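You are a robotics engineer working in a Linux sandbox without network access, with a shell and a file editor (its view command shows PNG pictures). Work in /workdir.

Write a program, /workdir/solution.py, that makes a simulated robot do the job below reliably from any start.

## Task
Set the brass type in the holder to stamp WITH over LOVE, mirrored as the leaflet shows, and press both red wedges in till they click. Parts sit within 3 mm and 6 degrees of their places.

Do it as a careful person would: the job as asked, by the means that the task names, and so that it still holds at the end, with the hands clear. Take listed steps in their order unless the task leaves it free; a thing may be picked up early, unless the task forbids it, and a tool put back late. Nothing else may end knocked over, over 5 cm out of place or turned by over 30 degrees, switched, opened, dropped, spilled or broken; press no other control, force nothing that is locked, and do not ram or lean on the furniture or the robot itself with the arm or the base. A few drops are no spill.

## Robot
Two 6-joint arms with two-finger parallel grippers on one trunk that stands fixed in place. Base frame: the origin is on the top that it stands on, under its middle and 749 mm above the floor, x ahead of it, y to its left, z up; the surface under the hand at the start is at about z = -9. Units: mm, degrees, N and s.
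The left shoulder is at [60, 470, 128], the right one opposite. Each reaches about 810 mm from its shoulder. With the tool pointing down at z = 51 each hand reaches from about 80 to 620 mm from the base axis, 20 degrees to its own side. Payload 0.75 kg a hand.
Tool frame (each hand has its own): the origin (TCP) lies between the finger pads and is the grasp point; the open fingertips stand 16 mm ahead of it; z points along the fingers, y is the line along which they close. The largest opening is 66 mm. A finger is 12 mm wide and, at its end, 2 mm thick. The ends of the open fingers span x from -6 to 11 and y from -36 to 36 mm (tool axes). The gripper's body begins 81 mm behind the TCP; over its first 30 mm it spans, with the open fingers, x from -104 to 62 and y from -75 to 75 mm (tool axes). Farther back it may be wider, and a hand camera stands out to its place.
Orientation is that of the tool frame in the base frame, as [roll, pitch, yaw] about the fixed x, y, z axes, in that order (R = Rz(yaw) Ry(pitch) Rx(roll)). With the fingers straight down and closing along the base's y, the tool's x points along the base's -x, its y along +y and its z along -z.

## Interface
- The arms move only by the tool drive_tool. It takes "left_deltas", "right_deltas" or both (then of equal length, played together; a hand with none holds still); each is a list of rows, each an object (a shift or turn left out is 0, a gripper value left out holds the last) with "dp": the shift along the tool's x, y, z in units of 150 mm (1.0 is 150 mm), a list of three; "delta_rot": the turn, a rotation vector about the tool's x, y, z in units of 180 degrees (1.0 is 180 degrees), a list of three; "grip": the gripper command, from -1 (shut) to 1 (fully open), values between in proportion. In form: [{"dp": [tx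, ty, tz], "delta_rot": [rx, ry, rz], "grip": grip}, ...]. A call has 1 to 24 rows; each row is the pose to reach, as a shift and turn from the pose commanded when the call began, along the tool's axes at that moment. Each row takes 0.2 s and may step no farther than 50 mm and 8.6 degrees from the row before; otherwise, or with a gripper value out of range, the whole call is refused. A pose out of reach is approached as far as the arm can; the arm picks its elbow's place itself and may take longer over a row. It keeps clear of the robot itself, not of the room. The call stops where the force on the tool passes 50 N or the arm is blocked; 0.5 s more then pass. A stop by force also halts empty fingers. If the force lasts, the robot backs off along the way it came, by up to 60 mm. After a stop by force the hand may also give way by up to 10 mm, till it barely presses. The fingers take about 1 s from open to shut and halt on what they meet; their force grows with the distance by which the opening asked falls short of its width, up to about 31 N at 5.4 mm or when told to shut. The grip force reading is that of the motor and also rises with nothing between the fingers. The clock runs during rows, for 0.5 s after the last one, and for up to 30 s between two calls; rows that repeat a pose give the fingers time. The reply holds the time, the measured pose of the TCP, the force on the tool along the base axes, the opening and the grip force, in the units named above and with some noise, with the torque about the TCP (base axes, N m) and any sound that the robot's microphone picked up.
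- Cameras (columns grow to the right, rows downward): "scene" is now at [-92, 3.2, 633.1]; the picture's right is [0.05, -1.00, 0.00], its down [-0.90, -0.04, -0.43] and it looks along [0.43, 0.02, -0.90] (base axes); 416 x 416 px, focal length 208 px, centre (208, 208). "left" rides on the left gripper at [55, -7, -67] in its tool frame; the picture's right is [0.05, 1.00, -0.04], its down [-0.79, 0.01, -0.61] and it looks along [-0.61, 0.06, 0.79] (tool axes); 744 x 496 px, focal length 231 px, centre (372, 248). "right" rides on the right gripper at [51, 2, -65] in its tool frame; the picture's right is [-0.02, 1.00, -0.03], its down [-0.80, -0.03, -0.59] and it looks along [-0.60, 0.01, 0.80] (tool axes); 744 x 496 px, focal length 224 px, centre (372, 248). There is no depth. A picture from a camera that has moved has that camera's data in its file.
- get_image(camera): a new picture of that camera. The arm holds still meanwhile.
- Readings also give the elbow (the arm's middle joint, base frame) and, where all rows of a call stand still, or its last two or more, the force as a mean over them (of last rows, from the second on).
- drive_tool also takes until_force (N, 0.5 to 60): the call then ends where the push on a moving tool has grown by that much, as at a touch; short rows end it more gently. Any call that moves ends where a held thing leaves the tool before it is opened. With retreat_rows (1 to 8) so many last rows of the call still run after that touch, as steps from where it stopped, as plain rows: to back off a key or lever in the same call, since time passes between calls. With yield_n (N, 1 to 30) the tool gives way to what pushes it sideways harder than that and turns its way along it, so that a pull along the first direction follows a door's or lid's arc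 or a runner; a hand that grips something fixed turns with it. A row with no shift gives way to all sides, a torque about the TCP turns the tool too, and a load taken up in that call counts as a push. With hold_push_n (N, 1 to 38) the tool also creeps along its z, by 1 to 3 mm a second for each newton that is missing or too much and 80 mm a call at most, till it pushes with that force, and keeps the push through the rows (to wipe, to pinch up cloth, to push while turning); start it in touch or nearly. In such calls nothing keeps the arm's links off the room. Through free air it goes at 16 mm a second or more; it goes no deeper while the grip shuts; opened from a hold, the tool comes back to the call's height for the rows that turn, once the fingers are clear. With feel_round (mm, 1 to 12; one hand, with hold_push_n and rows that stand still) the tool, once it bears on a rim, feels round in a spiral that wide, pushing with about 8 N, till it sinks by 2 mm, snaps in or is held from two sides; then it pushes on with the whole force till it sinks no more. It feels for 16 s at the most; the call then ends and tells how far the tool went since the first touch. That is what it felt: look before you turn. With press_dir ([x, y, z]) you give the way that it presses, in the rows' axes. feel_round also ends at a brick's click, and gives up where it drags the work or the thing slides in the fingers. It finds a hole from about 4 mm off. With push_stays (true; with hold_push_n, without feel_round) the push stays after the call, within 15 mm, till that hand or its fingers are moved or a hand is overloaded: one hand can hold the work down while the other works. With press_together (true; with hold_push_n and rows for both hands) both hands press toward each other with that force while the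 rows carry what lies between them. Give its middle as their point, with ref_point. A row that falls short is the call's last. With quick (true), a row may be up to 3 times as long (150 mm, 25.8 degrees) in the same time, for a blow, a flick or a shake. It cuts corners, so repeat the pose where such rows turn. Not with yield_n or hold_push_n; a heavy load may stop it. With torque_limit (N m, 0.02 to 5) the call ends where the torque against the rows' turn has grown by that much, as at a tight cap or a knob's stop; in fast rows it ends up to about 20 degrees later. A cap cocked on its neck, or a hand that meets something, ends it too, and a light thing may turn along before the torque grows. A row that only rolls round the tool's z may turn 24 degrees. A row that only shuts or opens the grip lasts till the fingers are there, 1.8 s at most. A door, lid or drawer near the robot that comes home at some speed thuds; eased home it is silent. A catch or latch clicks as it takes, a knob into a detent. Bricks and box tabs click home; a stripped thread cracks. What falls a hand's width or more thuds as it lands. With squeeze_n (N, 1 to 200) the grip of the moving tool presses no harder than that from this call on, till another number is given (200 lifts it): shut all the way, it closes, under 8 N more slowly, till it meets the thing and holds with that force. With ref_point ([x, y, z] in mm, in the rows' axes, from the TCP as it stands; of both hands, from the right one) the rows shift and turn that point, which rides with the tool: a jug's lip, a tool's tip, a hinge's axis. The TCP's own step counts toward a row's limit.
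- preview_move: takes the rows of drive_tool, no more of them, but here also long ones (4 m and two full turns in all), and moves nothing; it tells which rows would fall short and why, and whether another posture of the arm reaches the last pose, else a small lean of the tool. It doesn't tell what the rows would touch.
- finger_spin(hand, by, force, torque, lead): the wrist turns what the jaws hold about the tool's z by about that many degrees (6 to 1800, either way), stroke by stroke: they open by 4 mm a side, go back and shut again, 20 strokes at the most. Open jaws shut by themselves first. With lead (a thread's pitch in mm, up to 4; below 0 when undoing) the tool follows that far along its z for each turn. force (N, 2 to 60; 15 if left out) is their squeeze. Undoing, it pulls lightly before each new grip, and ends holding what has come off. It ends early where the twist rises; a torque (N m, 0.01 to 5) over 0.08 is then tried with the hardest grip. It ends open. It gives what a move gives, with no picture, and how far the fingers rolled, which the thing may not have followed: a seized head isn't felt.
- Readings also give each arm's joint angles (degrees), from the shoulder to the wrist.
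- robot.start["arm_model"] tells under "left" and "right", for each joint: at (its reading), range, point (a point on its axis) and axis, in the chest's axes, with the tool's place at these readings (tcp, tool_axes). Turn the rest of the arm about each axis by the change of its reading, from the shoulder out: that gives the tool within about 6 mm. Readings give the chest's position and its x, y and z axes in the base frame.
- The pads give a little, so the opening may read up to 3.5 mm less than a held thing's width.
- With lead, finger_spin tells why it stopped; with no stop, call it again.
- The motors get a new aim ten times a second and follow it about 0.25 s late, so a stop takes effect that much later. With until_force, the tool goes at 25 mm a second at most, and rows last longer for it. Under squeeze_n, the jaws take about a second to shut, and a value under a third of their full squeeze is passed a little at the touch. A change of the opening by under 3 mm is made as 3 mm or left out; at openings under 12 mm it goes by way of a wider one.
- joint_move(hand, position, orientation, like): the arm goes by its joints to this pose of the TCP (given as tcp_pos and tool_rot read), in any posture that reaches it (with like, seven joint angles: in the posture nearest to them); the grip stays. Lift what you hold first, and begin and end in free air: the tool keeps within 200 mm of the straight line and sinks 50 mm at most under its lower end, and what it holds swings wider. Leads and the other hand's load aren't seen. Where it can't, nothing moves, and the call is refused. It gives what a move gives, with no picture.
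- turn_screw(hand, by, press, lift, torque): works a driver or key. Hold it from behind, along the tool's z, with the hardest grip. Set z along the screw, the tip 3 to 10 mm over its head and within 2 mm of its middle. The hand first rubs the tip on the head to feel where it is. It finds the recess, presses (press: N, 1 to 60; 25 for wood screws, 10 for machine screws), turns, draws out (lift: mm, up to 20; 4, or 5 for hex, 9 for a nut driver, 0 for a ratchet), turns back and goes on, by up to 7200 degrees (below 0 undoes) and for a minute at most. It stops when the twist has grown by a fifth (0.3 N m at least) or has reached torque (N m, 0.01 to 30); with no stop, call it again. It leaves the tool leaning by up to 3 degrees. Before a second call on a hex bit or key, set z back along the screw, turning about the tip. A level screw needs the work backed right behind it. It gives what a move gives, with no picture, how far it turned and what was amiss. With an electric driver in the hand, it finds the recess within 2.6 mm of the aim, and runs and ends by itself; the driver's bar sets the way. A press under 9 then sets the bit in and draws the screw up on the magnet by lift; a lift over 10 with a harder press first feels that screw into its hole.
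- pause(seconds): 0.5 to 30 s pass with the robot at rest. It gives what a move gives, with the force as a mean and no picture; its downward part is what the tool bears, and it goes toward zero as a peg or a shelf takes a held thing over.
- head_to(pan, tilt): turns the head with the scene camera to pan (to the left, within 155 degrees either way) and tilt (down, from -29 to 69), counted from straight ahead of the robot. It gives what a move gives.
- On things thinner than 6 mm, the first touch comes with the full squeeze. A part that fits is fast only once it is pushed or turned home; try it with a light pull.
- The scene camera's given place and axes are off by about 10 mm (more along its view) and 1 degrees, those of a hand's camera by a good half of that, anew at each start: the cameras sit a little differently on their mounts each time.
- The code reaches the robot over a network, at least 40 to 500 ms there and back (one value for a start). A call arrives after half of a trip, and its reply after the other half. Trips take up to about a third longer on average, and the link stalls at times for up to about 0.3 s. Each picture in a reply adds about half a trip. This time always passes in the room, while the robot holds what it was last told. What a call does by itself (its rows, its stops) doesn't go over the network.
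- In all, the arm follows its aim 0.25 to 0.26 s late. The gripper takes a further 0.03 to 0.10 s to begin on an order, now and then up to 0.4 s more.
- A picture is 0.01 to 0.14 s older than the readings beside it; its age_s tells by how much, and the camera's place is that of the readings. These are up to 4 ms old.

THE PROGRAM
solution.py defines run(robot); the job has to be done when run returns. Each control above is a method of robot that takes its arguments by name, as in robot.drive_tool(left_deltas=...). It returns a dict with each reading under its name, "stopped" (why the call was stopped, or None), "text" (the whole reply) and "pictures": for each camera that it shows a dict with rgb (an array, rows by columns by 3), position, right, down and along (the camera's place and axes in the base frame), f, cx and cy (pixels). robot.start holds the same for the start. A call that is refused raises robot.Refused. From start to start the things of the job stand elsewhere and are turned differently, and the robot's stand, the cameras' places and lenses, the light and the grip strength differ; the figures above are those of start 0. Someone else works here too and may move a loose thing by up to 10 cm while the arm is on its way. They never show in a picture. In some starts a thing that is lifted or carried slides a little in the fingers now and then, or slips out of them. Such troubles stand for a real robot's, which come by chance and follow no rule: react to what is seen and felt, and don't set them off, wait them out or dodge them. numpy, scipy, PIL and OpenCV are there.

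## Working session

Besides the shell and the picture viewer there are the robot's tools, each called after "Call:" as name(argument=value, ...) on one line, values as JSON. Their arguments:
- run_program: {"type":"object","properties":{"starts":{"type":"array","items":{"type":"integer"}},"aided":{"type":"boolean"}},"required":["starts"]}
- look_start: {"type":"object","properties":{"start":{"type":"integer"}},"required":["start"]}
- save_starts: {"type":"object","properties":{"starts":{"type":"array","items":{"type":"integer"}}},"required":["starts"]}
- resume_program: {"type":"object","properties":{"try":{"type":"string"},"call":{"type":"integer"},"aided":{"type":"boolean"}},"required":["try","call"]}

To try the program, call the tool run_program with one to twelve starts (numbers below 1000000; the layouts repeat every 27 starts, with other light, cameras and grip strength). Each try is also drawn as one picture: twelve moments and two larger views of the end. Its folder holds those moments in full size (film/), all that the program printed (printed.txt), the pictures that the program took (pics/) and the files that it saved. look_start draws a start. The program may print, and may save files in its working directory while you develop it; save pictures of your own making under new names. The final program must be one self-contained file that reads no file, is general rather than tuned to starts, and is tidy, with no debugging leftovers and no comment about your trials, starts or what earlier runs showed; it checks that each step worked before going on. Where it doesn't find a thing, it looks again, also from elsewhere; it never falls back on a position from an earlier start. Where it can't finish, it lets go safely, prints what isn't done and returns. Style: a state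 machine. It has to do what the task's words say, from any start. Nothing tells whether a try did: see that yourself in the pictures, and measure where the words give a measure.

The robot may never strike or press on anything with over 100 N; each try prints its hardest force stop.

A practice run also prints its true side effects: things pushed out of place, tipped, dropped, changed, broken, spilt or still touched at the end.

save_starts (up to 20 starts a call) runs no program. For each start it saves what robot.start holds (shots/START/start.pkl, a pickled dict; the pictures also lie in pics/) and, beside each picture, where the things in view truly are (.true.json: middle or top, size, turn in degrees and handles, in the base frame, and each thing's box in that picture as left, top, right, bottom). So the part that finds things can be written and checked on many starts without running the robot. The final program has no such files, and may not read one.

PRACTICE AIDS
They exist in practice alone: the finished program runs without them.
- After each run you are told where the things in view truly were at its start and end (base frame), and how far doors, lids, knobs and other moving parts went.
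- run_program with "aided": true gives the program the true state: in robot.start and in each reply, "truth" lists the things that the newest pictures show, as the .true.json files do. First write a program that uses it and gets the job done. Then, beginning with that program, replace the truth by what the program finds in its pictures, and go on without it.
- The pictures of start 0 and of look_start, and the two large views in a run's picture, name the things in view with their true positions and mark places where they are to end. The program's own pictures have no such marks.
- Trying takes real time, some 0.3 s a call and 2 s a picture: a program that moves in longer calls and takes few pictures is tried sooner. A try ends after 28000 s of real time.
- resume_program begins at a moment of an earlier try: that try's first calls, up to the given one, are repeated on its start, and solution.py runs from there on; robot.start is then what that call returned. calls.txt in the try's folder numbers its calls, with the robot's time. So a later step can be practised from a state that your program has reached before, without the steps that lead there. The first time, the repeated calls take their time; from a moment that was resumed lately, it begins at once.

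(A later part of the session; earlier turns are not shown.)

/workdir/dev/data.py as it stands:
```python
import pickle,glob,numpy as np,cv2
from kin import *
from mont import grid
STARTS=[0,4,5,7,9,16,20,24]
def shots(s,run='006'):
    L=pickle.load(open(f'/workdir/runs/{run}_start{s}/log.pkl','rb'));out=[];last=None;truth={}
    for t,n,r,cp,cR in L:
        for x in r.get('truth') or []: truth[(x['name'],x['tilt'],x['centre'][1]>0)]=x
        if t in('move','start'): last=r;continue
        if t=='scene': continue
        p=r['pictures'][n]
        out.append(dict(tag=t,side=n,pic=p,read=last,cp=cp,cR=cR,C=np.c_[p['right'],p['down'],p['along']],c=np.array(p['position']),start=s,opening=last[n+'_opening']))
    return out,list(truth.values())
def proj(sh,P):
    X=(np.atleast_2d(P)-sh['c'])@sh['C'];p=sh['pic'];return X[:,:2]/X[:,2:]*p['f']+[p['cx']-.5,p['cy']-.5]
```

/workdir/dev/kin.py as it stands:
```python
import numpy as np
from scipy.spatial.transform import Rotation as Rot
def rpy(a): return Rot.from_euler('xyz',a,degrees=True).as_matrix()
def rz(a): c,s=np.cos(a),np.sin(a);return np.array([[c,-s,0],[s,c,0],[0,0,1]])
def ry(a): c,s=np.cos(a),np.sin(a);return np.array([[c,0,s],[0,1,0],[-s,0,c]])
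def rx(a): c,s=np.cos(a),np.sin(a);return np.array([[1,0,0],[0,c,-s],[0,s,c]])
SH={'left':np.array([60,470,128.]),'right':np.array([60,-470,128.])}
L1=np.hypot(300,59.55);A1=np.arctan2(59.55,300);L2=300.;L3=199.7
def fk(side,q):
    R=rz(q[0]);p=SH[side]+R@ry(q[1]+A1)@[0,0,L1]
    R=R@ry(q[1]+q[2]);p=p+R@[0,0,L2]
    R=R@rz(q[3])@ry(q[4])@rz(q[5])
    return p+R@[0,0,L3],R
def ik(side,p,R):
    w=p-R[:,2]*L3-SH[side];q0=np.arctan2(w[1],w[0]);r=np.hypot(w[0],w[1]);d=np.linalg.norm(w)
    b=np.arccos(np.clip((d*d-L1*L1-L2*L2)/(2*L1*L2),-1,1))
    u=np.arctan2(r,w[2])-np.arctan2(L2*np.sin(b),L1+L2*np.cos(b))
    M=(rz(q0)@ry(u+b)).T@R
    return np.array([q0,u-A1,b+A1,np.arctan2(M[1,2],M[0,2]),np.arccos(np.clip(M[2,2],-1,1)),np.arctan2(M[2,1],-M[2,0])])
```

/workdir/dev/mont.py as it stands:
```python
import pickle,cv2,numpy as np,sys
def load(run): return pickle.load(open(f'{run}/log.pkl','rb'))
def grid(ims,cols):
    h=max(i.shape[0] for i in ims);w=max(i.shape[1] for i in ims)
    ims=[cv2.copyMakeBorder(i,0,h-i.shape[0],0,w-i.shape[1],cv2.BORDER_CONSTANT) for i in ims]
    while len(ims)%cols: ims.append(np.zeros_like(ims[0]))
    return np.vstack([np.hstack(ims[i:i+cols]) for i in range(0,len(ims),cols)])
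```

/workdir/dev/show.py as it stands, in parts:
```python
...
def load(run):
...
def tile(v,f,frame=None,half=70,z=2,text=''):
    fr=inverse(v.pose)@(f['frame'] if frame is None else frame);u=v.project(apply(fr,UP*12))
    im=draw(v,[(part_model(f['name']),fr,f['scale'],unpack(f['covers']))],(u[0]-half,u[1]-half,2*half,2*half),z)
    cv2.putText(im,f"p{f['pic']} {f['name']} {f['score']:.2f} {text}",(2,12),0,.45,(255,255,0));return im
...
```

```bash
cd /workdir && cat src/50_arm.py src/60_room.py
```

```text
# --------------------------------------------------------------------------------- driving an arm

ROW_TIME, ROWS_A_CALL, WIDE_OPEN = 0.2, 24, 66.0
DOWN = np.diag([-1.0, 1.0, -1.0])

# How far each joint rests from its order: always, per N m of load, by friction, and by friction per N m.
TRAIL = np.ravel([(0, 0.14, 0.13, 0, 0, 0.02), (0, 0.15, 0.09, 0.25, 0.1, 0),
                  (0.13, 0.33, 0.4, 0.07, 0.15, 0.12), (0, 0.06, 0, 0, 0, 0)]) * DEG
TRAIL_DOUBT = np.ravel([(0.03, 0.08, 0.1, 0.05, 0.05, 0.05), (0, 0.03, 0.03, 0.2, 0.2, 0),
                        (0.05, 0.15, 0.15, 0.06, 0.1, 0.06), (0, 0.02, 0.02, 0, 0, 0)]) * DEG
JOINT_GIVE = np.array([0.15, 0.15, 0.13, 0.3, 0.3, 0.3]) * DEG


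class Setback(Exception):
    """A step did not work, and has to be begun again from what the cameras now show."""


def pointing_down(position, yaw=0.0, lean=0.0):
    """A hand's pose. With a lean above 0 its camera looks down more steeply."""
    return pose(position, rot_z(yaw) @ DOWN @ rot_y(lean))


def timed(path, speed):
    """The pose for each row of a move along a path that starts and ends gently."""
    steps = np.array([difference(after, before) for before, after in zip(path, path[1:])])
    rows = np.r_[0, np.cumsum(np.hypot(norm(steps[:, :3]) / (speed * ROW_TIME), norm(steps[:, 3:]) / (6.5 * DEG)) + 1e-6)]
    count = int(rows[-1] + 4)
    pace = np.minimum(np.minimum(np.arange(count) + 0.7, np.arange(count)[::-1] * 0.8 + 0.4), 2.5)
    places = np.interp(np.cumsum(pace) / pace.sum() * rows[-1], rows, np.arange(len(path)))
    legs = np.minimum(places.astype(int), len(steps) - 1)
    return np.array([nudged(path[leg], (place - leg) * steps[leg]) for leg, place in zip(legs, places)])


class Arm:
    """One arm. Its hand's frame lies between the fingertips, with the tool's axes.

    errors holds what the readings miss: six joint offsets, the shift and tilt of the shoulder,
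    and a nudge of the hand. trail tells how the joints sag and stick; it is learnt on the way
    and allowed for in every order.
    """

    def __init__(self, robot, side):
        self.robot, self.side = robot, side
        self.errors = np.zeros(17)
        self.trail, self.trail_doubt = TRAIL, np.diag(TRAIL_DOUBT ** 2)
        self.mount = None
        self.read_mounts = []
        self.grip = WIDE_OPEN
        self.clicked = False
        self.other = self.last_path = None
        self.read(robot.start)
        self.order, self.in_step = self.joints, False

    def read(self, reply):
        rotation = Rotation.from_euler("xyz", reply[f"{self.side}_tool_rot"], degrees=True).as_matrix()
        self.tool = pose(reply[f"{self.side}_tcp_pos"], rotation)
        self.joints = joints_for(self.side, self.tool)
        self.opening = reply[f"{self.side}_opening"]
        self.clicked |= bool(re.search(r"heard:.*(snap|click)", reply.get("text", "")))
        self.reply = reply

    @property
    def stand(self):
        shoulder = SHOULDERS[self.side]
        return pose(shoulder + self.errors[6:9], spin((*self.errors[9:11], 0))) @ pose(-shoulder)

    @property
    def fingertips(self):
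        return nudged(FINGERTIPS, self.errors[11:])

    @property
    def hand(self):
        return self.stand @ linkage(self.side, self.joints + self.errors[:6])[0] @ self.fingertips

    def joints_at(self, hands):
        return joints_for(self.side, inverse(self.stand) @ hands @ inverse(self.fingertips)) - self.errors[:6]

    def joints_of(self, given):
        """The joints' readings, which a camera's given pose tells more finely than a reply."""
        first = self.read_mounts[0]
        return joints_for(self.side, given @ nudged(first, np.mean([difference(each, first) for each in self.read_mounts], 0)))

    def look(self):
        view = View(self.robot.get_image(camera=self.side)["pictures"][self.side])
        if len(self.read_mounts) < 12:
            self.read_mounts.append(inverse(view.given) @ self.tool)
        self.joints = self.joints_of(view.given)
        if self.mount is None:
            self.find_fingers(view)
        view.pose = self.hand @ self.mount
        view.covers = finger_solids(inverse(self.mount), self.opening + 2, 0.7)
        return view

    def find_fingers(self, view):
        """Measures where the camera truly sits from where it sees the fingers."""
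        model, given = finger_model(self.opening), self.read_mounts[-1] @ FINGERTIPS
        shifts = box(*[np.arange(-15, 15.1, 1.5)] * 2, np.arange(-21, 21.1, 3))
        fit = max((fit_model(view, model, start, 1, np.diag(spread(6, 0.4) ** 2), prior=given)
                   for start in rough_poses(view, model, [given], 1, shifts, 4)), key=lambda each: each.support)
        note("fingers", self.side, fit.support, difference(fit.frame, given)[:3])  #dev
        if fit.support < 0.6:
            raise Setback(f"the {self.side} camera doesn't show its fingers clearly")
        self.mount = inverse(fit.frame)

    def trail_terms(self, joints, ways):
        loads = joint_loads(self.side, joints)
        return np.hstack([np.diag(term) for term in (np.ones(6), loads, -ways, -ways * np.abs(loads))])

    def learn_trail(self, ways):
        slopes = jacobian(self.side, self.joints)
        terms = slopes @ self.trail_terms(self.joints, ways)
        noise = np.diag(spread(0.45, 0.15) ** 2) + slopes * (np.where(ways, 0.03, 3) * DEG) ** 2 @ slopes.T
        surprise = slopes @ (self.joints - self.order) - terms @ self.trail
        weight = np.linalg.inv(terms @ self.trail_doubt @ terms.T + noise)
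        if surprise @ weight @ surprise > 40:  #dev
            note("surprise", self.side, surprise / spread(1, 1))  #dev
        self.in_step &= surprise @ weight @ surprise < 40
        if self.in_step:
            gain = self.trail_doubt @ terms.T @ weight
            self.trail, self.trail_doubt = self.trail + gain @ surprise, self.trail_doubt - gain @ terms @ self.trail_doubt

    def orders_for(self, targets):
        """Joint orders that lead through these joint angles in spite of friction, and the way
        in which each joint moves last."""
        ways = np.zeros_like(targets)
        reached = self.joints
        for way, target in zip(ways, targets):
            way[:] = np.sign(target - reached) * (np.abs(target - reached) > 0.025 * DEG)
            reached = np.where(way, target, reached)
        for row in range(len(ways) - 2, -1, -1):
            ways[row] = np.where(ways[row], ways[row], ways[row + 1])
        for row in range(1, len(ways)):
            ways[row] = np.where(ways[row], ways[row], ways[row - 1])
        return [np.where(way, target - self.trail_terms(target, way) @ self.trail, self.order)
                for target, way in zip([self.joints, *targets], [ways[0], *ways])], ways[-1]

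    def send(self, orders, **options):
        """Plays joint orders, a row each, and tells whether they all ran."""
        tools = [linkage(self.side, self.order)[0]]
        for order in orders:
            last = tools[-1]
            step = difference(linkage(self.side, order)[0], last)
            count = 1 + int(max(norm(step[:3]) / 49, norm(step[3:]) / (8.4 * DEG)))
            tools += [nudged(last, step * (part + 1) / count) for part in range(count)]
        for chunk in np.array_split(np.arange(1, len(tools)), -((1 - len(tools)) // ROWS_A_CALL)):
            steps = inverse(tools[chunk[0] - 1]) @ np.array(tools)[chunk]
            rows = [{"dp": (step[:3, 3] / 150).tolist(), "delta_rot": (spin_of(step[:3, :3]) / np.pi).tolist(),
                     "grip": 2 * self.grip / WIDE_OPEN - 1} for step in steps]
            self.read(self.robot.drive_tool(**{f"{self.side}_deltas": rows}, **options))
            if self.reply["stopped"]:
                for arm in (self, self.other):
                    arm.read(self.reply)
                    arm.order, arm.in_step = arm.joints, False
                return False
        self.order = orders[-1]
        return True

    def follow(self, path, speed=150.0, grip=None, touching=False):
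        """Leads the hand along a path. Moves that touch nothing teach the joints' trail."""
        self.grip = self.grip if grip is None else float(grip)
        self.last_path = timed([self.hand, *path], speed)
        targets = self.joints_at(self.last_path)
        orders, ways = self.orders_for(targets)
        before = self.joints  #dev
        if not self.send(orders + orders[-1:]):
            raise Setback(f"the {self.side} arm was stopped: {self.reply['stopped']}")
        record("move", side=self.side, before=before, targets=targets, orders=orders, ways=ways, joints=self.joints, touching=touching, in_step=self.in_step, error=difference(self.hand, path[-1]))  #dev
        if not touching:
            self.learn_trail(ways)

    def go(self, goal, speed=60.0, grip=None, touching=False):
        self.follow([goal], speed, grip, touching)

    def back_off(self):
        """Goes a little way back along the path on which the arm was stopped."""
        reached = np.argmin([norm(difference(each, self.hand) / spread(3, 1)) for each in self.last_path])
        self.follow(self.last_path[reached::-1][:5], 60, touching=True)

        self.grip = float(opening)
        self.send([self.order] * 4)

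    def press_down(self):
        """Presses ever harder on what the fingertips touch, till it clicks; then eases off."""
        touch, spot = self.order, self.hand[:3, 3]
        per_newton = -JOINT_GIVE * jacobian(self.side, self.joints)[2] / 1000
        for force in range(5, 85, 5):
            order = touch + force * per_newton
            if not self.send([(self.order + order) / 2] + [order] * 3):
                return
            drift = self.hand[:3, 3] - spot
            note("press", force, drift, self.reply[f"{self.side}_force"])  #dev
            if self.clicked or norm(self.reply[f"{self.side}_force"]) > 43 or norm(drift[:2]) > 4.5 or drift[2] < -12:
                break
        self.send(list(np.linspace(self.order, touch, 6)[1:]))

    def fall_in_step(self):
        """After a stop it is only roughly known what pose the arm holds as its order; this gives it one."""
        if not self.in_step:
            self.order = self.joints - self.trail_terms(self.joints, np.zeros(6)) @ self.trail
            tool = linkage(self.side, self.order)[0]
            orientation = Rotation.from_matrix(tool[:3, :3]).as_euler("xyz", degrees=True)
            self.read(self.robot.joint_move(hand=self.side, position=tool[:3, 3].tolist(), orientation=orientation.tolist(),
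                                            like=self.reply[f"{self.side}_joint angles"]))
            note("sync", self.side, (self.joints - self.order) / DEG, self.reply["stopped"])  #dev
            self.in_step = not self.reply["stopped"]

# ------------------------------------------------------------------------ room for the hands

RELIEF_CORNER, RELIEF_SHAPE = np.array([-50.0, -620.0]), (750, 1240)
SPACE_CELL = 10.0
OUT_OF_THE_QUESTION = 40.0
ROBOT_HALF_WIDTH = 575.0


@lru_cache(None)
def hand_points(opening):
    """Points on the fingers' ends, on the hand's underside, and all over the hand."""
    def fingers(heights, count):
        return np.concatenate([box(np.linspace(-5 - min(0.36 * up, 25), 5 + min(0.25 * up, 20), count),
                                   np.outer((1, -1), opening / 2 + np.array([min(0.1 * up, 5), 2 + 0.42 * up])).ravel(),
                                   (-up,)) for up in heights])

    underside = np.r_[fingers((40, 60, 80), 3), box((44, 62), (-12, 12), (-75, -105)),
                      box((-32, 32), np.linspace(-75, 75, 8), (-97,)),
                      box((-60, -85, -110), (-28, -9, 9, 28), (-106,)), box((-113,), (-28, -9, 9, 28), (-130, -165))]
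    whole = np.r_[fingers((0, 20), 2), underside, box((-32, 32), (-75, 0, 75), (-130,)),
                  box((-30, 30), (-30, 30), (-165, -205, -245))]
    return fingers((0, 4, 8, 13, 19, 27), 4), underside, whole


class Room:
    """What stands in the arms' way: a relief of the low things, the distance to tall ones, and
    the walls that may stand at the table's sides."""

    def __init__(self, overview, shift):
        self.overview, self.shift = overview, shift
        self.trays = [tray + shift for tray in overview.trays]
        self.walls = np.maximum(overview.sides + shift[1] * np.array([1, -1]) - 20, ROBOT_HALF_WIDTH)
        ground = MAP_POINTS[::2, ::2]
        heights = np.where(norm(ground) < 40, 500.0, 0.0)
        for shoulder in SHOULDERS.values():
            heights[norm(ground - shoulder[:2]) < 45] = 150
        cells = np.round((overview.columns[:, :2] + shift - MAP_CORNER) / SPACE_CELL).astype(int)
        np.maximum.at(heights, tuple(np.clip(cells, 0, np.array(heights.shape) - 1).T), overview.columns[:, 2])
        self.space = distance_transform_edt(heights[..., None] <= np.arange(0, 520, SPACE_CELL)) * SPACE_CELL
        self.lay_out(-5.0, [])

    def lay_out(self, table, solids):
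        """Builds the relief anew from the table's height and the solids that are on it."""
        def raise_to(relief, outline, height):
            cells = cv2.convexHull(np.round(outline[:, :2] - RELIEF_CORNER)[:, ::-1].astype(np.int32))
            cv2.fillConvexPoly(relief, cells, float(height))

        fine, rims = np.full((2, *RELIEF_SHAPE), table, np.float32)
        plates = [box((-45, 165), (side * 365, side * ROBOT_HALF_WIDTH), (22,)) for side in (1, -1)] + [box((-55, 55), (-55, 55), (15,))]
        for corners in sorted(plates + [solid.corners for solid in solids], key=lambda corners: corners[:, 2].max()):
            raise_to(fine, corners, corners[:, 2].max())
        for tray in self.trays:
            raise_to(rims, tray, table + TRAY_RIM)
        self.table = table
        self.coarse = cv2.dilate(np.maximum(fine, rims), np.ones((23, 23), np.uint8))
        self.fine = cv2.dilate(np.where(fine > table + 1, fine, fine - 4), np.ones((3, 3), np.uint8))

    def ground_at(self, spot):
        depth = max([cv2.pointPolygonTest(tray.astype(np.float32), (spot[0], spot[1]), True) for tray in self.trays] + [-99])
        return self.table + TRAY_FLOOR * np.clip(0.5 + depth / 40, 0, 1)

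    def clearance(self, points):
        return look_up(self.space, np.r_[MAP_CORNER, 0], SPACE_CELL, points)

    def cost(self, arm, hands, opening):
        """How awkward each of these poses is for an arm: 0 where it has reach and room to spare."""
        hands = np.asarray(hands)
        joints = arm.joints_at(hands)
        spare = np.minimum(joints - JOINT_LIMITS[:, 0], JOINT_LIMITS[:, 1] - joints) / DEG
        spare[:, 2] = np.minimum(spare[:, 2], (joints[:, 2] - ELBOW_CRANK) / DEG - 14)
        spare[:, 4] = np.minimum(spare[:, 4], joints[:, 4] / DEG - 12)
        cost = np.sum((18 - spare).clip(0) ** 2 / 100 + OUT_OF_THE_QUESTION * (spare < 3), 1) + 0.02 * joints[:, 5] ** 2
        near = cost < OUT_OF_THE_QUESTION
        hands, joints = hands[near], joints[near]
        fingers, underside, whole = (points @ hands[:, :3, :3].transpose(0, 2, 1) + hands[:, None, :3, 3]
                                     for points in hand_points(round(opening)))
        for relief, points, margin in ((self.fine, fingers, 0.5), (self.coarse, underside, 8.0)):
            sunk = (look_up(relief, RELIEF_CORNER, 1, points[..., :2]) + margin - points[..., 2]).max(1).clip(0)
            cost[near] += sunk * (0.5 + 0.15 * sunk)
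        elbows, elbow_backs = (SHOULDERS[arm.side] + UPPER_ARM * np.c_[
            np.sin(upper) * np.cos(joints[:, 0]), np.sin(upper) * np.sin(joints[:, 0]), np.cos(upper)]
            for upper in (joints[:, 1] + ELBOW_CRANK, joints[:, 1] - 6 * DEG))
        wrists = hands[:, :3, 3] - hands[:, :3, 2] * (HAND_LENGTH + FINGERTIPS[2, 3])
        forearms = wrists[:, None] + np.linspace(0, 1, 9)[:, None] * (elbows - wrists)[:, None]
        clearance = np.minimum(self.clearance(whole).min(1), self.clearance(forearms).min(1) - 30)
        across = np.c_[whole[..., 1], elbow_backs[:, 1]]
        to_wall = np.minimum(self.walls[0] - across, self.walls[1] + across).min(1)
        cost[near] += ((50 - clearance).clip(0) / 20) ** 4 + ((40 - to_wall).clip(0) / 13) ** 4
        return cost

    def free_spots(self):
        """Places on the bare table where a part can be put down."""
        bare = reshaped(self.overview.bare, (cv2.MORPH_CLOSE, 45), (cv2.MORPH_ERODE, 85))[::2, ::2]
        spots = np.insert(MAP_POINTS[::2, ::2][bare] + self.shift, 2, self.table, 1)
        around = spots[:, None, :2] + box((-25, 0, 25), (-25, 0, 25), (0,))[:, :2]
        flat = look_up(self.coarse, RELIEF_CORNER, 1, around).max(1) < self.table + 1
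        return spots[flat & (self.clearance(spots + 100 * UP) > 85) & (spots[:, 0] > 80)]
```

```bash
cd /workdir && cat src/65_planning.py dev/devtail.py dev/ed.py dev/show.py dev/replay.py dev/moved.py
```

```text
# ------------------------------------------------------------------------------------ planning

GREATEST_LEAN = 52 * DEG
GRIP_PLAY = 9.0
COST_OF_A_PICK = 2.5
CLEAR_SIGHT = rot_y(-20 * DEG)[:, 2]


@lru_cache(None)
def grasp_turns():
    """The hand's rotations in a part's frame that close the fingers on two opposite faces."""
    return np.array([faces @ rot_z(flip) @ DOWN @ rot_y(angle * DEG) for faces in (UPRIGHT, rot_z(90 * DEG), rot_x(90 * DEG))
                     for flip in (0, np.pi) for angle in range(0, 360, 5)])


def grasps_of(part):
    """The hand's poses in a part's frame, with the fingertips just short of its middle."""
    grasps = np.tile(np.eye(4), (len(grasp_turns()), 1, 1))
    grasps[:, :3, :3] = grasp_turns()
    grasps[:, :3, 3] = UP * BODY_HEIGHT * part.scale / 2 - 1.5 * grasp_turns()[:, :, 2]
    return grasps


def span_of(part, grasp):
    return np.abs(grasp[..., :3, 1]) @ part.size


def grasp_costs(room, arms, part, grasps, in_holder=False):
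    """How awkward it is for each arm to hold the part, where it is, with each grasp."""
    hands = part.frame @ grasps
    lean = np.arccos(np.clip(-hands[:, 2, 2], -1, 1))
    across = np.abs(grasps[:, 1, 1]) > 0.9
    possible = (lean < GREATEST_LEAN) & (np.abs(hands[:, 2, 1]) < 0.6) & (across | (not in_holder))
    costs = np.full((len(arms), len(grasps)), np.inf)
    spans = span_of(part, grasps).round()
    for span in np.unique(spans[possible]):
        chosen = possible & (spans == span)
        costs[:, chosen] = [room.cost(arm, hands[chosen], span + GRIP_PLAY) for arm in arms]
    camera_low = (-hands[:, 2, 0]).clip(0)
    costs += (lean / (50 * DEG)) ** 2 * (3 if in_holder else 0.7) + camera_low * (3 if in_holder else 0.3) + 1.5 * ~across
    return np.where(costs < OUT_OF_THE_QUESTION, costs, np.inf)


@dataclass
class Transfer:
    """One pick and place: by which arm, with which grasp, and where to."""
    arm: Arm
    grasp: np.ndarray
    target: np.ndarray
    final: bool
    cost: float


def stopovers(room, part, goal, rests):
    """Poses on the bare table in which the part may be put down to be gripped anew."""
    spots = room.free_spots()
    merit = np.minimum(room.clearance(spots + 100 * UP), 170) - 0.2 * (norm(spots - part.middle) + norm(spots - goal[:3, 3]))
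    frames = []
    for _ in range(5):
        if len(spots):
            spot = spots[merit.argmax()]
            frames += [Part.resting(part.name, part.scale, spot, rot_z(yaw * DEG) @ rest).frame
                       for rest in np.unique(np.round(rests), axis=0) for yaw in range(0, 360, 30)]
            apart = norm(spots - spot) > 70
            spots, merit = spots[apart], merit[apart]
    return frames


def plan_transfer(room, arms, part, goal):
    """The first pick and place on the cheapest way to bring a part to its goal in the holder."""
    grasps = grasps_of(part)
    goals = [goal, goal @ pose(rotation=rot_z(np.pi))][:1 + (part.name in REVERSIBLE)]
    pick = grasp_costs(room, arms, part, grasps).ravel()
    frames = list(goals)
    costs = [grasp_costs(room, arms, part.at(frame), grasps, True).ravel() for frame in goals]
    if np.min(pick + costs) > 2 * COST_OF_A_PICK:
        rests = [UPRIGHT] if part.frame[2, 2] > 0.8 else [UPRIGHT, ON_SIDE, ON_SIDE.T, rot_x(np.arctan2(*part.frame[2, 1:3].round()))]
        frames += stopovers(room, part, goal, rests)
        costs += [grasp_costs(room, arms, part.at(frame), grasps).ravel() for frame in frames[len(goals):]]
    costs = np.array(costs)
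    onward = np.where(np.arange(len(frames)) < len(goals), 0, np.inf)
    for _ in range(4):
        once_held = np.min(costs + onward[:, None], 0)
        onward = np.minimum(onward, COST_OF_A_PICK + np.min(costs + once_held, 1))
    totals = pick + costs + onward[:, None]
    place, choice = np.unravel_index(totals.argmin(), totals.shape)
    note("plan", part.name, arms[choice // len(grasps)].side, "costs", pick[choice], costs[place, choice], onward[place], "grasp z", grasps[choice % len(grasps)][:3, 2], "to", frames[place][:3, 3], frames[place][:3, 2])  #dev
    if np.isinf(totals.min()):
        raise Setback(f"no grasp brings the {part.name} to its place")
    return Transfer(arms[choice // len(grasps)], grasps[choice % len(grasps)], frames[place], place < len(goals), totals.min())


def swinging_path(start, end, turn, corners, window):
    """A path over some corners on which the hand turns about the vertical within a window."""
    points = np.array([start[:3, 3], *corners, end[:3, 3]])
    along = np.r_[0, np.cumsum(norm(np.diff(points, axis=0)) + 1e-6)]
    rest = spin_of(start[:3, :3].T @ rot_z(-turn) @ end[:3, :3])
    first, last = np.interp(window, (0, 1), (along[1], along[-2]))
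    turning = np.linspace(first, last, 2 + int((abs(turn) + norm(rest)) * 6))
    marks = np.unique(np.r_[np.arange(0, along[-1], 25), along, turning])
    return [pose([np.interp(mark, along, axis) for axis in points.T], rot_z(share * turn) @ start[:3, :3] @ spin(share * rest))
            for mark, share in zip(marks, np.clip((marks - first) / (last - first), 0, 1))]


def plan_path(room, arm, goal, floor):
    """A clear path for the hand, which travels no lower than floor and no higher than needed."""
    start = arm.hand
    turn = (yaw_of(goal, 1) - yaw_of(start, 1) + np.pi) % (2 * np.pi) - np.pi
    travel = (arm.joints_at(goal) - arm.joints) @ (1, 0, 0, 0, 0, -1)
    turn += 2 * np.pi * np.round((travel - turn) / (2 * np.pi))
    middle = (start[:3, 3] + goal[:3, 3]) / 2
    detours = [np.zeros(3)] + [rot_z(angle * DEG)[:, 0] * far for far in (60, 130) for angle in range(0, 360, 60)]
    options = [(0.01 * rise + 0.004 * norm(detour) + 0.1 * (window != (0, 1)), rise, detour, window)
               for rise in (0, 60, 130, 210) for detour in detours
               for window in ((0, 1), (0, 0.05), (0.95, 1), (0.45, 0.55))]
    best_cost, best_path = np.inf, None
    for price, rise, detour, window in sorted(options, key=lambda option: option[0]):
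        if price >= best_cost:
            break
        corners = [np.r_[point[:2], max(point[2], floor + rise)] for point in (start[:3, 3], middle + detour, goal[:3, 3])]
        path = swinging_path(start, goal, turn, corners, window)
        costs = room.cost(arm, path, max(arm.opening, 40))
        jump = np.abs(np.diff(arm.joints_at(np.array(path)), axis=0)).max() > 60 * DEG
        cost = price + np.max(costs - np.interp(range(len(path)), (0, 3, len(path) - 4, len(path) - 1), (costs[0], costs[0], costs[-1], costs[-1])) if len(path) > 8 else costs - max(costs[0], costs[-1])) + 100 * jump
        if cost < best_cost:
            best_cost, best_path = cost, path
    if best_cost > 0.3:  #dev
        note("path", arm.side, best_cost, max(each[2, 3] for each in best_path))  #dev
    if best_cost > OUT_OF_THE_QUESTION:
        raise Setback(f"the {arm.side} hand has no clear path")
    return best_path


def plan_look(room, arms, point, distance, yaws=range(-180, 180, 20), slant=10):
    """An arm and a pose from which its camera sees a point well clear of the fingers.
    slant is the angle wanted between the line of sight and the vertical."""
    best = (OUT_OF_THE_QUESTION, None, None)
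    for arm in arms:
        camera = np.array([50.0, 0.0, -83.0]) if arm.mount is None else arm.mount[:3, 3]
        outward = unit(np.cross(point - SHOULDERS[arm.side], UP))
        hands, prices = [], []
        for yaw, lean, reach, farther in itertools.product(yaws, (-25, -10, 5, 15), (0, 15, 30), (0, 40, 100)):
            turn = spin(outward * reach * DEG) @ pointing_down(point, yaw * DEG, lean * DEG)[:3, :3]
            sight = turn @ CLEAR_SIGHT
            hands.append(pose(point - sight * (distance + farther) - turn @ camera, turn))
            prices.append(0.02 * farther + 0.04 * abs(np.arccos(-sight[2]) / DEG - slant))
        effort = np.abs(arm.joints_at(np.array(hands)) - arm.joints) @ (0.5, 0.3, 0.3, 0.1, 0.1, 0.2)
        costs = room.cost(arm, hands, WIDE_OPEN) + prices + effort + 0.01 * norm(point - SHOULDERS[arm.side])
        best = min(best, (costs.min(), arm, hands[costs.argmin()]), key=lambda option: option[0])
    if best[1] is None:
        raise Setback("no hand can look there")
    return best[1:]


def plan_press(room, arms, point):
    """The arm, and the pose of its shut hand, that press down best on a point."""
    options = []
    for arm in arms:
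        outward = unit(np.cross(point - SHOULDERS[arm.side], UP))
        turns = list(itertools.product((0, 6, 12), range(0, 360, 15)))
        hands = [pose(point, spin(outward * reach * DEG) @ rot_z(yaw * DEG) @ DOWN) for reach, yaw in turns]
        costs = room.cost(arm, hands, 0) + [0.15 * reach for reach, _ in turns] + 0.01 * norm(point - SHOULDERS[arm.side])
        options.append((costs.min(), arm, hands[costs.argmin()]))
    cost, arm, hand = min(options, key=lambda option: option[0])
    if cost > OUT_OF_THE_QUESTION:
        raise Setback("no hand reaches the wedge")
    return arm, hand


def plan_put_down(room, arm, part):
    """Where on the bare table an arm can set down the part that it holds."""
    grasp = inverse(part.frame) @ arm.hand
    rests = sorted(Rotation.create_group("O").as_matrix(), key=lambda rest: -rest[2] @ part.frame[2, :3])[:1]
    frames = stopovers(room, part, part.frame, rests)
    costs = room.cost(arm, np.array(frames) @ grasp, arm.opening + GRIP_PLAY)
    return Transfer(arm, grasp, frames[costs.argmin()], False, costs.min())


import pickle as _pickle, time as _time, traceback as _traceback
np.set_printoptions(precision=2, suppress=True, linewidth=250)
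_LOG = []
_N = {"call": 0, "pic": 0, "t": 0}
_OUT = []
def note(*a):
    _OUT.append(f"[{_N['call']} p{_N['pic']} {_N['t']:.0f}s] " + " ".join(f"{x:.3g}" if isinstance(x, (float, np.floating)) else " ".join(str(x).split()) for x in a))
def record(kind, **kw):
    _LOG.append(dict(kind=kind, call=_N["call"], pic=_N["pic"], **kw))
class _Spy:
    def __init__(s, r): s.r = r; s.start = r.start; s.Refused = r.Refused
    def __getattr__(s, n):
        def f(**kw):
            r = getattr(s.r, n)(**kw); _N["call"] += 1; _N["pic"] += bool(r.get("pictures")); _N["t"] = r.get("time", _N["t"])
            record("call", name=n, kw=kw, reply={k: ({c: {a: b for a, b in p.items() if a != "rgb"} for c, p in v.items()} if k == "pictures" else v) for k, v in r.items()})
            if r.get("stopped") or any(w in r["text"].lower() for w in ("sound", "click", "thud", "heard")): note("REPLY", n, r.get("stopped"), "|", [l for l in r["text"].splitlines() if not l.startswith(("left_", "right_", "chest", "head", "time"))])
            return r
        return f
_run = run
def run(robot):
    t0 = _time.process_time(); record("start", reply={k: v for k, v in robot.start.items() if k != "pictures"})
    try: _run(_Spy(robot))
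    except Exception: note("CRASH", _traceback.format_exc()); print("CRASH", _traceback.format_exc()[-600:])
    note("cpu", _time.process_time() - t0)
    _pickle.dump(_LOG, open("log.pkl", "wb")); open("notes.txt", "w").write("\n".join(_OUT) + "\n")
    print(_OUT[-1])
_fit_part = fit_part
def _pack(solids): return [(s.corners, np.c_[s.normals, s.offsets]) for s in solids]
def fit_part(view, part, doubt, covers=(), *a, **k):
    import sys
    r = _fit_part(view, part, doubt, covers, *a, **k)
    who = sys._getframe(1).f_code.co_name
    if who not in ("upright_letters", "resting_fits"):
        record("fit", who=who, name=part.name, prior=part.frame.copy(), scale=part.scale, doubt=doubt, covers=_pack(covers), fingers=_pack(view.covers), pose=view.pose, a=a, k=k, frame=r.frame.copy(), score=r.score)
    return r
def edit(p,*pairs):
    p='/workdir/'+p;s=open(p).read()
    for a,b in pairs:
        assert s.count(a)==1,(p,a,s.count(a));s=s.replace(a,b)
    open(p,'w').write(s)
def between(p,a,b,new):
    p='/workdir/'+p;s=open(p).read();i=s.index(a);j=len(s) if b is None else s.index(b,i+1)
    open(p,'w').write(s[:i]+new+s[j:])
from lib import *
import sys
def load(run):
    run=run if run.startswith('/') else f'/workdir/runs/{run}'
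    L=pickle.load(open(run+'/log.pkl','rb'))
    pics=[f for f in sorted(glob.glob(run+'/pics/*.png'),key=lambda f:int(os.path.basename(f).split('_')[0])) if not os.path.basename(f).startswith('000')]
    meta={m['pic']:list(m['reply']['pictures'].values())[0] for m in L if m['kind']=='call' and m['reply'].get('pictures')}
    def view(n,fit=None):
        v=View(dict(meta[n],rgb=cv2.imread(pics[n-1])[...,::-1]))
        if fit: v.pose=fit['pose'];v.covers=unpack(fit['fingers'])
        return v
    return L,view
def unpack(c): return [Solid(*s) for s in c]
def tile(v,f,frame=None,half=70,z=2,text=''):
    fr=inverse(v.pose)@(f['frame'] if frame is None else frame);u=v.project(apply(fr,UP*12))
    im=draw(v,[(part_model(f['name']),fr,f['scale'],unpack(f['covers']))],(u[0]-half,u[1]-half,2*half,2*half),z)
    cv2.putText(im,f"p{f['pic']} {f['name']} {f['score']:.2f} {text}",(2,12),0,.45,(255,255,0));return im
if __name__=='__main__':
    L,view=load(sys.argv[1]);ims=[]
    for a in sys.argv[2:]:
        if a[0]=='f':
            im=cv2.resize(view(int(a[1:])).rgb.astype('u1')[::-1,::-1,::-1],None,fx=.6,fy=.6,interpolation=cv2.INTER_AREA);cv2.putText(im,a,(2,12),0,.45,(255,255,0));ims.append(im);continue
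        fs=[m for m in L if m['kind']=='fit' and m['pic']==int(a)]
        ims.append(tile(view(int(a),fs[-1]),fs[-1]))
    cv2.imwrite('/tmp/m.png',grid(ims,min(len(ims),3 if any(a[0]=='f' for a in sys.argv[2:]) else 4)))
# replays a recorded run through the present solution.py (dev build); writes to /tmp/replay
import sys,pickle,glob,os,cv2,runpy,json,numpy as np
run=f'/workdir/runs/{sys.argv[1]}'
L=[m for m in pickle.load(open(run+'/log.pkl','rb')) if m['kind'] in('call','start')]
pics=[f for f in sorted(glob.glob(run+'/pics/*.png'),key=lambda f:int(os.path.basename(f).split('_')[0])) if not os.path.basename(f).startswith('000')]
class R:
    class Refused(Exception): pass
    start=L.pop(0)['reply'] if L[0]['kind']=='start' else pickle.load(open(f"/workdir/shots/{sys.argv[1].split('start')[1]}/start.pkl",'rb'))
    def __getattr__(s,n):
        def f(**kw):
            m=L.pop(0)
            assert m['name']==n,(m['call'],m['name'],n)
            r=m['reply']
            for c,p in (r.get('pictures') or {}).items(): p['rgb']=cv2.imread(pics[m['pic']-1])[...,::-1]
            return r
        return f
os.makedirs('/tmp/replay',exist_ok=True);os.chdir('/tmp/replay')
if os.path.islink('pics'): os.remove('pics')
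os.symlink(run+'/pics','pics')
runpy.run_path('/workdir/solution.py')['run'](R())
import pickle,sys,numpy as np
for run in sys.argv[1:]:
    L=pickle.load(open(f'/workdir/runs/{run}/log.pkl','rb'));last={}
    for m in L:
        if m['kind'] in('call','start'):
            for t in m['reply'].get('truth') or []:
                if 'wedge' in t['name'] or t['name'][:8] in ['letter '+c for c in 'withlove']: continue
                k=(t['name'],t['centre'][1]>0 if 'tray' in t['name'] else 0);c=np.array(t['centre'])
                if k in last and np.abs(c-last[k]).max()>1.5: print(run,m['call'],k[0],last[k],'->',c);last[k]=c
                last.setdefault(k,c)
```

```bash
cd /workdir && ls runs | tail -12; grep -n "SET\|SETBACK" runs/016_start5/notes.txt | cut -c1-200; grep -n "SET \|SETBACK" runs/016_start3/notes.txt | cut -c1-200; grep -n "SET wedge" runs/016_start2/notes.txt | cut -c1-200; cat dev/lib.py
```

```text
009_start0
010_start0
011_start0
012_start0
013_start0
014_start1
014_start2
015_start2
016_start2
016_start3
016_start4
016_start5
79:[63 p23 139s] SET W 0.939 [0.37 0.12 0.34] 0.0556 1.27
113:[87 p32 180s] SET I 0.972 [0.24 0.31 0.12] -0.268 0.658
146:[113 p41 226s] SET T 0.969 [-0.08 -0.28 0.13] -0.0108 0.505
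179:[138 p50 271s] SET H 0.97 [-0.15 -0.82 0.29] -0.014 1.18
213:[164 p59 319s] SET wedge 0.726 [0.05 0.81 3.98] 3.98 1.68
214:[164 p59 319s] SETBACK the wedge doesn't sit in its place
223:[170 p60 334s] SETBACK no grasp brings the wedge to its place
239:[182 p65 360s] SETBACK the fingers didn't get round the wedge
281:[224 p79 452s] SETBACK the wedge caught on something on its way in
78:[62 p23 147s] SET W 0.948 [0.18 0.76 0.3 ] -0.97 1.13
110:[87 p32 193s] SET I 0.971 [0.17 0.5 0.11] -0.216 0.473
143:[113 p41 246s] SET T 0.942 [-0.43 0.38 0.15] -0.405 0.714
175:[139 p50 294s] SET H 0.986 [-0.81 -0.38 0.23] -0.0781 1.03
207:[163 p59 340s] SET wedge 0.975 [-0.53 0.09 3.46] 3.46 0.133
248:[199 p69 416s] SET L 0.933 [-0.69 0.72 0.47] -0.478 1.75
281:[222 p78 454s] SET O 0.939 [0.16 0.61 0.28] -0.851 0.964
315:[248 p87 501s] SET V 0.954 [ 0.52 -0.24 0.18] -0.204 0.578
346:[271 p96 543s] SET E 0.956 [ 0.52 -0.89 0.28] -0.199 1.09
374:[295 p104 601s] SETBACK the wedge caught on something on its way in
410:[325 p114 661s] SET wedge 0.932 [-2.78 0.24 3.58] 3.58 4.6
422:[338 p116 693s] SET W 0.944 [0.07 0.28 0.06] -2.31 0.47
423:[338 p116 693s] SET I 0.963 [0.45 1.03 0.54] -2.38 2.25
424:[338 p116 693s] SET T 0.959 [0.53 0.93 0.64] -3.2 2.55
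425:[338 p116 693s] SET H 0.953 [-0.16 0.05 0.48] -2.45 1.69
426:[338 p116 693s] SET wedge 0.965 [ 0.56 0.05 -1. ] -1 4.32
427:[338 p116 693s] SET L 0.97 [ 0.4 -0.31 0.33] -1.03 1.29
428:[338 p116 693s] SET O 0.981 [ 0.15 -0.51 0.51] -1.89 1.98
429:[338 p116 693s] SET V 0.973 [ 0.85 -0.93 0.36] -0.342 1.37
430:[338 p116 693s] SET E 0.927 [ 0.48 -0.93 0.65] -0.925 2.86
431:[338 p116 693s] SET wedge 0.893 [0.97 0.86 1.27] 1.27 2.77
207:[166 p60 371s] SET wedge 0.952 [-0.46 -0.81 3.77] 3.77 1.68
374:[307 p106 668s] SET wedge 0.839 [ 1.25 -0.47 3.15] 3.15 5.23
395:[323 p108 701s] SET wedge 0.881 [-0.04 -2.79 3.28] 3.28 3.3
400:[323 p108 701s] SET wedge 0.895 [-0.24 -1.24 3.98] 3.98 2.88
import glob,os
for _f in sorted(glob.glob('/workdir/src/*.py')):
    exec(compile(open(_f).read(),_f,'exec'))
def note(*a): print(*[f"{x:.3g}" if isinstance(x,(float,np.floating)) else x for x in a])
def record(*a,**k): pass
from data import shots,STARTS,grid
import pickle
np.set_printoptions(precision=2,suppress=True,linewidth=200)
def draw(view,items,crop=None,z=2):
    im=cv2.resize(view.rgb.astype('u1')[...,::-1],None,fx=z,fy=z,interpolation=cv2.INTER_CUBIC)
    for model,frame,scale,covers in items:
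        P,N,Ly,_=model.visible(view,frame,scale,covers)
        if not len(P): continue
        u=view.project(P);g=find_edges(view,u,N,Ly,2)
        for p,e in zip(u,g):
            cv2.circle(im,tuple(np.round(((p+.5)*z-.5)*16).astype(int)),16,(0,255,0) if abs(e)<.8 else (0,0,255),-1,cv2.LINE_AA,4)
    if crop is not None:
        x,y,w,h=[int(v) for v in crop];im=cv2.copyMakeBorder(im,400*z,400*z,400*z,400*z,cv2.BORDER_CONSTANT)[(y+400)*z:(y+400+h)*z,(x+400)*z:(x+400+w)*z]
    return im[::-1,::-1].copy()
def read_pose(r,n): return pose(r[n+'_tcp_pos'],Rotation.from_euler('xyz',r[n+'_tool_rot'],degrees=True).as_matrix())
```

```bash
cd /workdir/dev && cat > w1.py <<'E'
from show import *
ims=[]
for run in ('016_start5','016_start3','016_start2'):
    L,view=load(run)
    for f in L:
        if f['kind']=='fit' and f['who']=='seen_in_slot' and f['name']=='wedge':
            v=view(f['pic'],f);ims.append(tile(v,f,half=45,z=4))
cv2.imwrite('/tmp/m.png',grid(ims,3))
E
python3 w1.py
```

```text
(no output)
```

View /tmp/m.png

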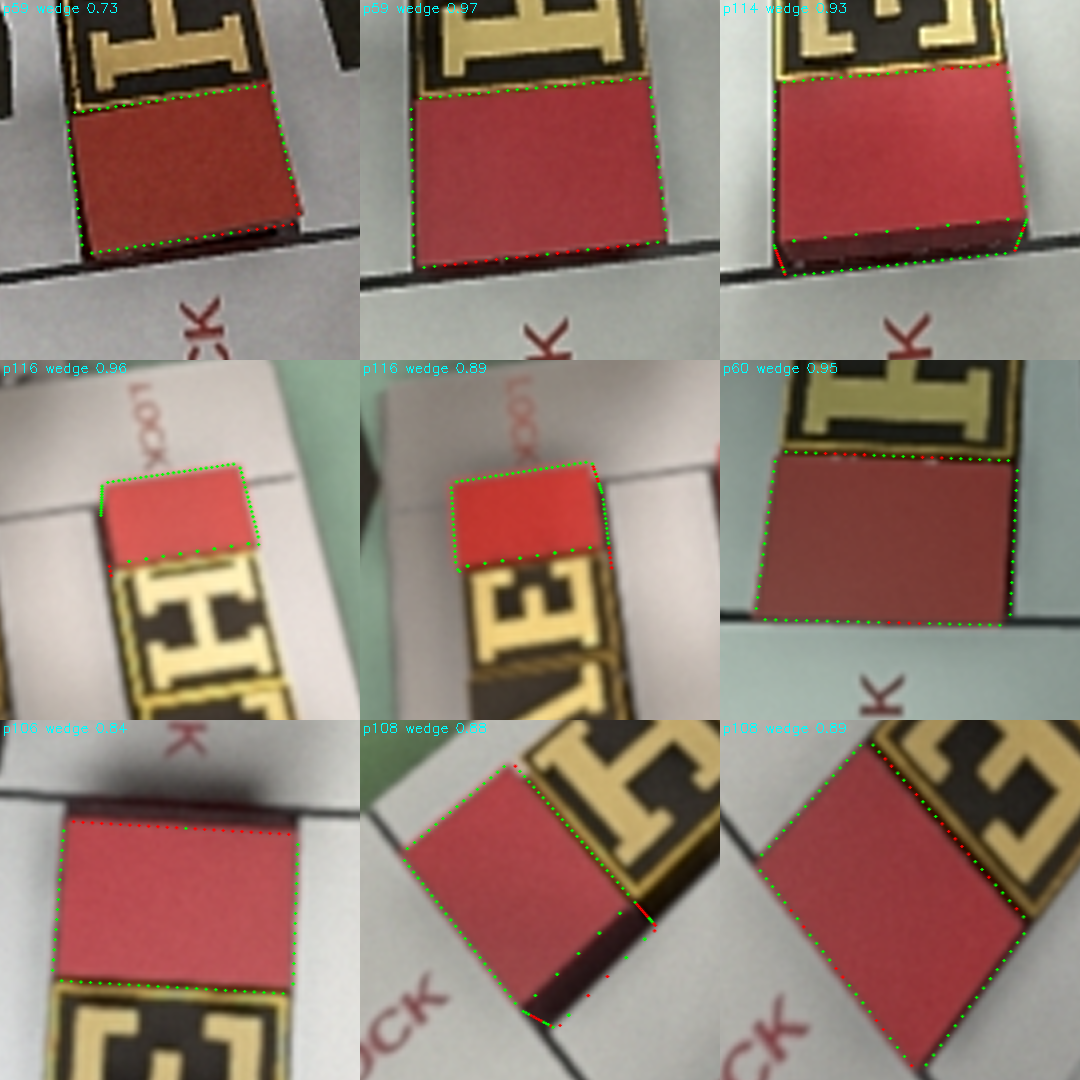

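```bash
cd /workdir/dev && cat data.py; python3 - <<'E'
import json,glob,numpy as np
for s in range(0,14):
    fs=glob.glob(f'/workdir/shots/{s}/pics/*scene*.true.json')
    if not fs: continue
    T=json.load(open(fs[0]))
    T=T if isinstance(T,list) else T.get('things',T)
    if s==0: print(T[0]); print([t['name'] for t in T])
    print(s,[(t['name'][:9],np.round(t['size'],1).tolist()) for t in T if 'wedge' in t['name'] or t['name'].startswith(('letter w','letter h')) or 'holder' in t['name']])
E
```

```text
import pickle,glob,numpy as np,cv2
from kin import *
from mont import grid
STARTS=[0,4,5,7,9,16,20,24]
def shots(s,run='006'):
    L=pickle.load(open(f'/workdir/runs/{run}_start{s}/log.pkl','rb'));out=[];last=None;truth={}
    for t,n,r,cp,cR in L:
        for x in r.get('truth') or []: truth[(x['name'],x['tilt'],x['centre'][1]>0)]=x
        if t in('move','start'): last=r;continue
        if t=='scene': continue
        p=r['pictures'][n]
        out.append(dict(tag=t,side=n,pic=p,read=last,cp=cp,cR=cR,C=np.c_[p['right'],p['down'],p['along']],c=np.array(p['position']),start=s,opening=last[n+'_opening']))
    return out,list(truth.values())
def proj(sh,P):
    X=(np.atleast_2d(P)-sh['c'])@sh['C'];p=sh['pic'];return X[:,:2]/X[:,2:]*p['f']+[p['cx']-.5,p['cy']-.5]
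{'name': 'letter w type', 'centre': [339.0, 341.0, 8.0], 'size': [31.0, 26.0, 24.0], 'yaw': 14.0, 'tilt': 0, 'foot_top_z': [-4.0, 20.0], 'box': [112, 166, 122, 178]}
['letter w type', 'letter i type', 'letter t type', 'letter h type', 'letter l type', 'letter o type', 'letter v type', 'letter e type', 'locking wedge', 'locking wedge', 'glue remover bottle', 'letter n type', 'wooden type tray', 'wooden type tray', 'letter a type', 'letter f type']
0 [('letter w ', [31.0, 26.0, 24.0]), ('letter h ', [24.0, 26.0, 24.0]), ('locking w', [17.0, 26.0, 22.0]), ('locking w', [17.0, 26.0, 22.0])]
1 [('letter w ', [31.0, 26.0, 24.0]), ('letter h ', [24.0, 26.0, 24.0]), ('locking w', [17.0, 26.0, 23.0]), ('locking w', [17.0, 26.0, 23.0])]
2 [('letter w ', [29.0, 24.0, 23.0]), ('letter h ', [23.0, 24.0, 23.0]), ('locking w', [16.0, 24.0, 21.0]), ('locking w', [16.0, 24.0, 21.0])]
3 [('letter w ', [30.0, 25.0, 24.0]), ('letter h ', [23.0, 25.0, 24.0]), ('locking w', [16.0, 25.0, 22.0]), ('locking w', [16.0, 25.0, 22.0])]
4 [('letter w ', [30.0, 25.0, 23.0]), ('letter h ', [23.0, 25.0, 23.0]), ('locking w', [16.0, 25.0, 22.0]), ('locking w', [16.0, 25.0, 22.0])]
5 [('letter w ', [32.0, 27.0, 25.0]), ('letter h ', [25.0, 27.0, 25.0]), ('locking w', [17.0, 27.0, 23.0]), ('locking w', [17.0, 27.0, 23.0])]
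6 [('letter w ', [28.0, 24.0, 22.0]), ('letter h ', [22.0, 24.0, 22.0]), ('locking w', [15.0, 24.0, 20.0]), ('locking w', [15.0, 24.0, 20.0])]
7 [('letter w ', [32.0, 27.0, 25.0]), ('letter h ', [25.0, 27.0, 25.0]), ('locking w', [17.0, 27.0, 23.0]), ('locking w', [17.0, 27.0, 23.0])]
8 [('letter w ', [31.0, 26.0, 24.0]), ('letter h ', [24.0, 26.0, 24.0]), ('locking w', [17.0, 26.0, 22.0]), ('locking w', [17.0, 26.0, 22.0])]
9 [('letter w ', [28.0, 23.0, 22.0]), ('letter h ', [22.0, 23.0, 22.0]), ('locking w', [15.0, 23.0, 20.0]), ('locking w', [15.0, 23.0, 20.0])]
10 [('letter w ', [31.0, 25.0, 24.0]), ('letter h ', [23.0, 25.0, 24.0]), ('locking w', [16.0, 25.0, 22.0]), ('locking w', [16.0, 25.0, 22.0])]
11 [('letter w ', [32.0, 26.0, 25.0]), ('letter h ', [24.0, 26.0, 25.0]), ('locking w', [17.0, 26.0, 23.0]), ('locking w', [17.0, 26.0, 23.0])]
12 [('letter w ', [29.0, 24.0, 23.0]), ('letter h ', [22.0, 24.0, 23.0]), ('locking w', [16.0, 24.0, 21.0]), ('locking w', [16.0, 24.0, 21.0])]
13 [('letter w ', [32.0, 27.0, 25.0]), ('letter h ', [24.0, 27.0, 25.0]), ('locking w', [17.0, 27.0, 23.0]), ('locking w', [17.0, 27.0, 23.0])]
```

```bash
cd /workdir && grep -n "SETBACK\|plan \|path\|surprise" runs/016_start4/notes.txt | cut -c1-230; tail -3 runs/016_start4/notes.txt; ls runs/016_start4 runs/016_start4/film
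```

```text
54:[39 p15 99s] plan W left costs 0.0659 0.00262 0 grasp z [ 0. 0. -1.] to [298.55 -22.88 6. ] [0. 0. 1.]
83:[64 p23 152s] surprise right [-3.33 -2.26 -0.05 -0.15 -0.04 0.18]
85:[65 p24 152s] plan I right costs 0.0132 0.00592 0 grasp z [ 0. 0. -1.] to [297.91 -2.08 6.21] [0. 0. 1.]
116:[88 p33 188s] plan T right costs 0.00526 0.136 0 grasp z [ 0. 0. -1.] to [296.3 13.8 6.34] [0. 0. 1.]
145:[113 p41 235s] surprise left [11.75 7.83 18.66 1.27 -1.12 6.86]
148:[114 p42 235s] plan H left costs 0.264 0.482 0 grasp z [ 0.34 -0. -0.94] to [294.86 35.35 6.67] [0. 0. 1.]
151:[115 p42 236s] path left 74.5 66.9
152:[115 p42 236s] SETBACK the left hand has no clear path
157:[118 p43 243s] plan H left costs 0.23 0.482 0 grasp z [ 0.34 -0. -0.94] to [294.86 35.35 6.67] [0. 0. 1.]
159:[118 p43 243s] path left 70.2 56.6
160:[118 p43 243s] SETBACK the left hand has no clear path
165:[121 p44 248s] plan H left costs 0.223 0.482 0 grasp z [ 0.34 -0. -0.94] to [294.86 35.35 6.67] [0. 0. 1.]
167:[121 p44 248s] path left 68.2 56.6
168:[121 p44 248s] SETBACK the left hand has no clear path
172:[122 p44 251s] path left 0.655 65.7
174:[125 p45 258s] plan H left costs 0.415 0.482 0 grasp z [ 0.34 -0. -0.94] to [294.86 35.35 6.67] [0. 0. 1.]
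176:[125 p45 258s] path left 82.7 56.6
177:[125 p45 258s] SETBACK the left hand has no clear path
[125 p45 258s] path left 82.7 56.6
[125 p45 258s] SETBACK the left hand has no clear path
[125 p45 258s] cpu 13.5
runs/016_start4:
calls.txt
film
film.png
log.pkl
notes.txt
pics
printed.txt
solution.py

runs/016_start4/film:
00_0s.png
01_13s.png
02_33s.png
03_52s.png
04_77s.png
05_95s.png
06_112s.png
07_134s.png
08_162s.png
09_191s.png
10_229s.png
11_259s.png
```

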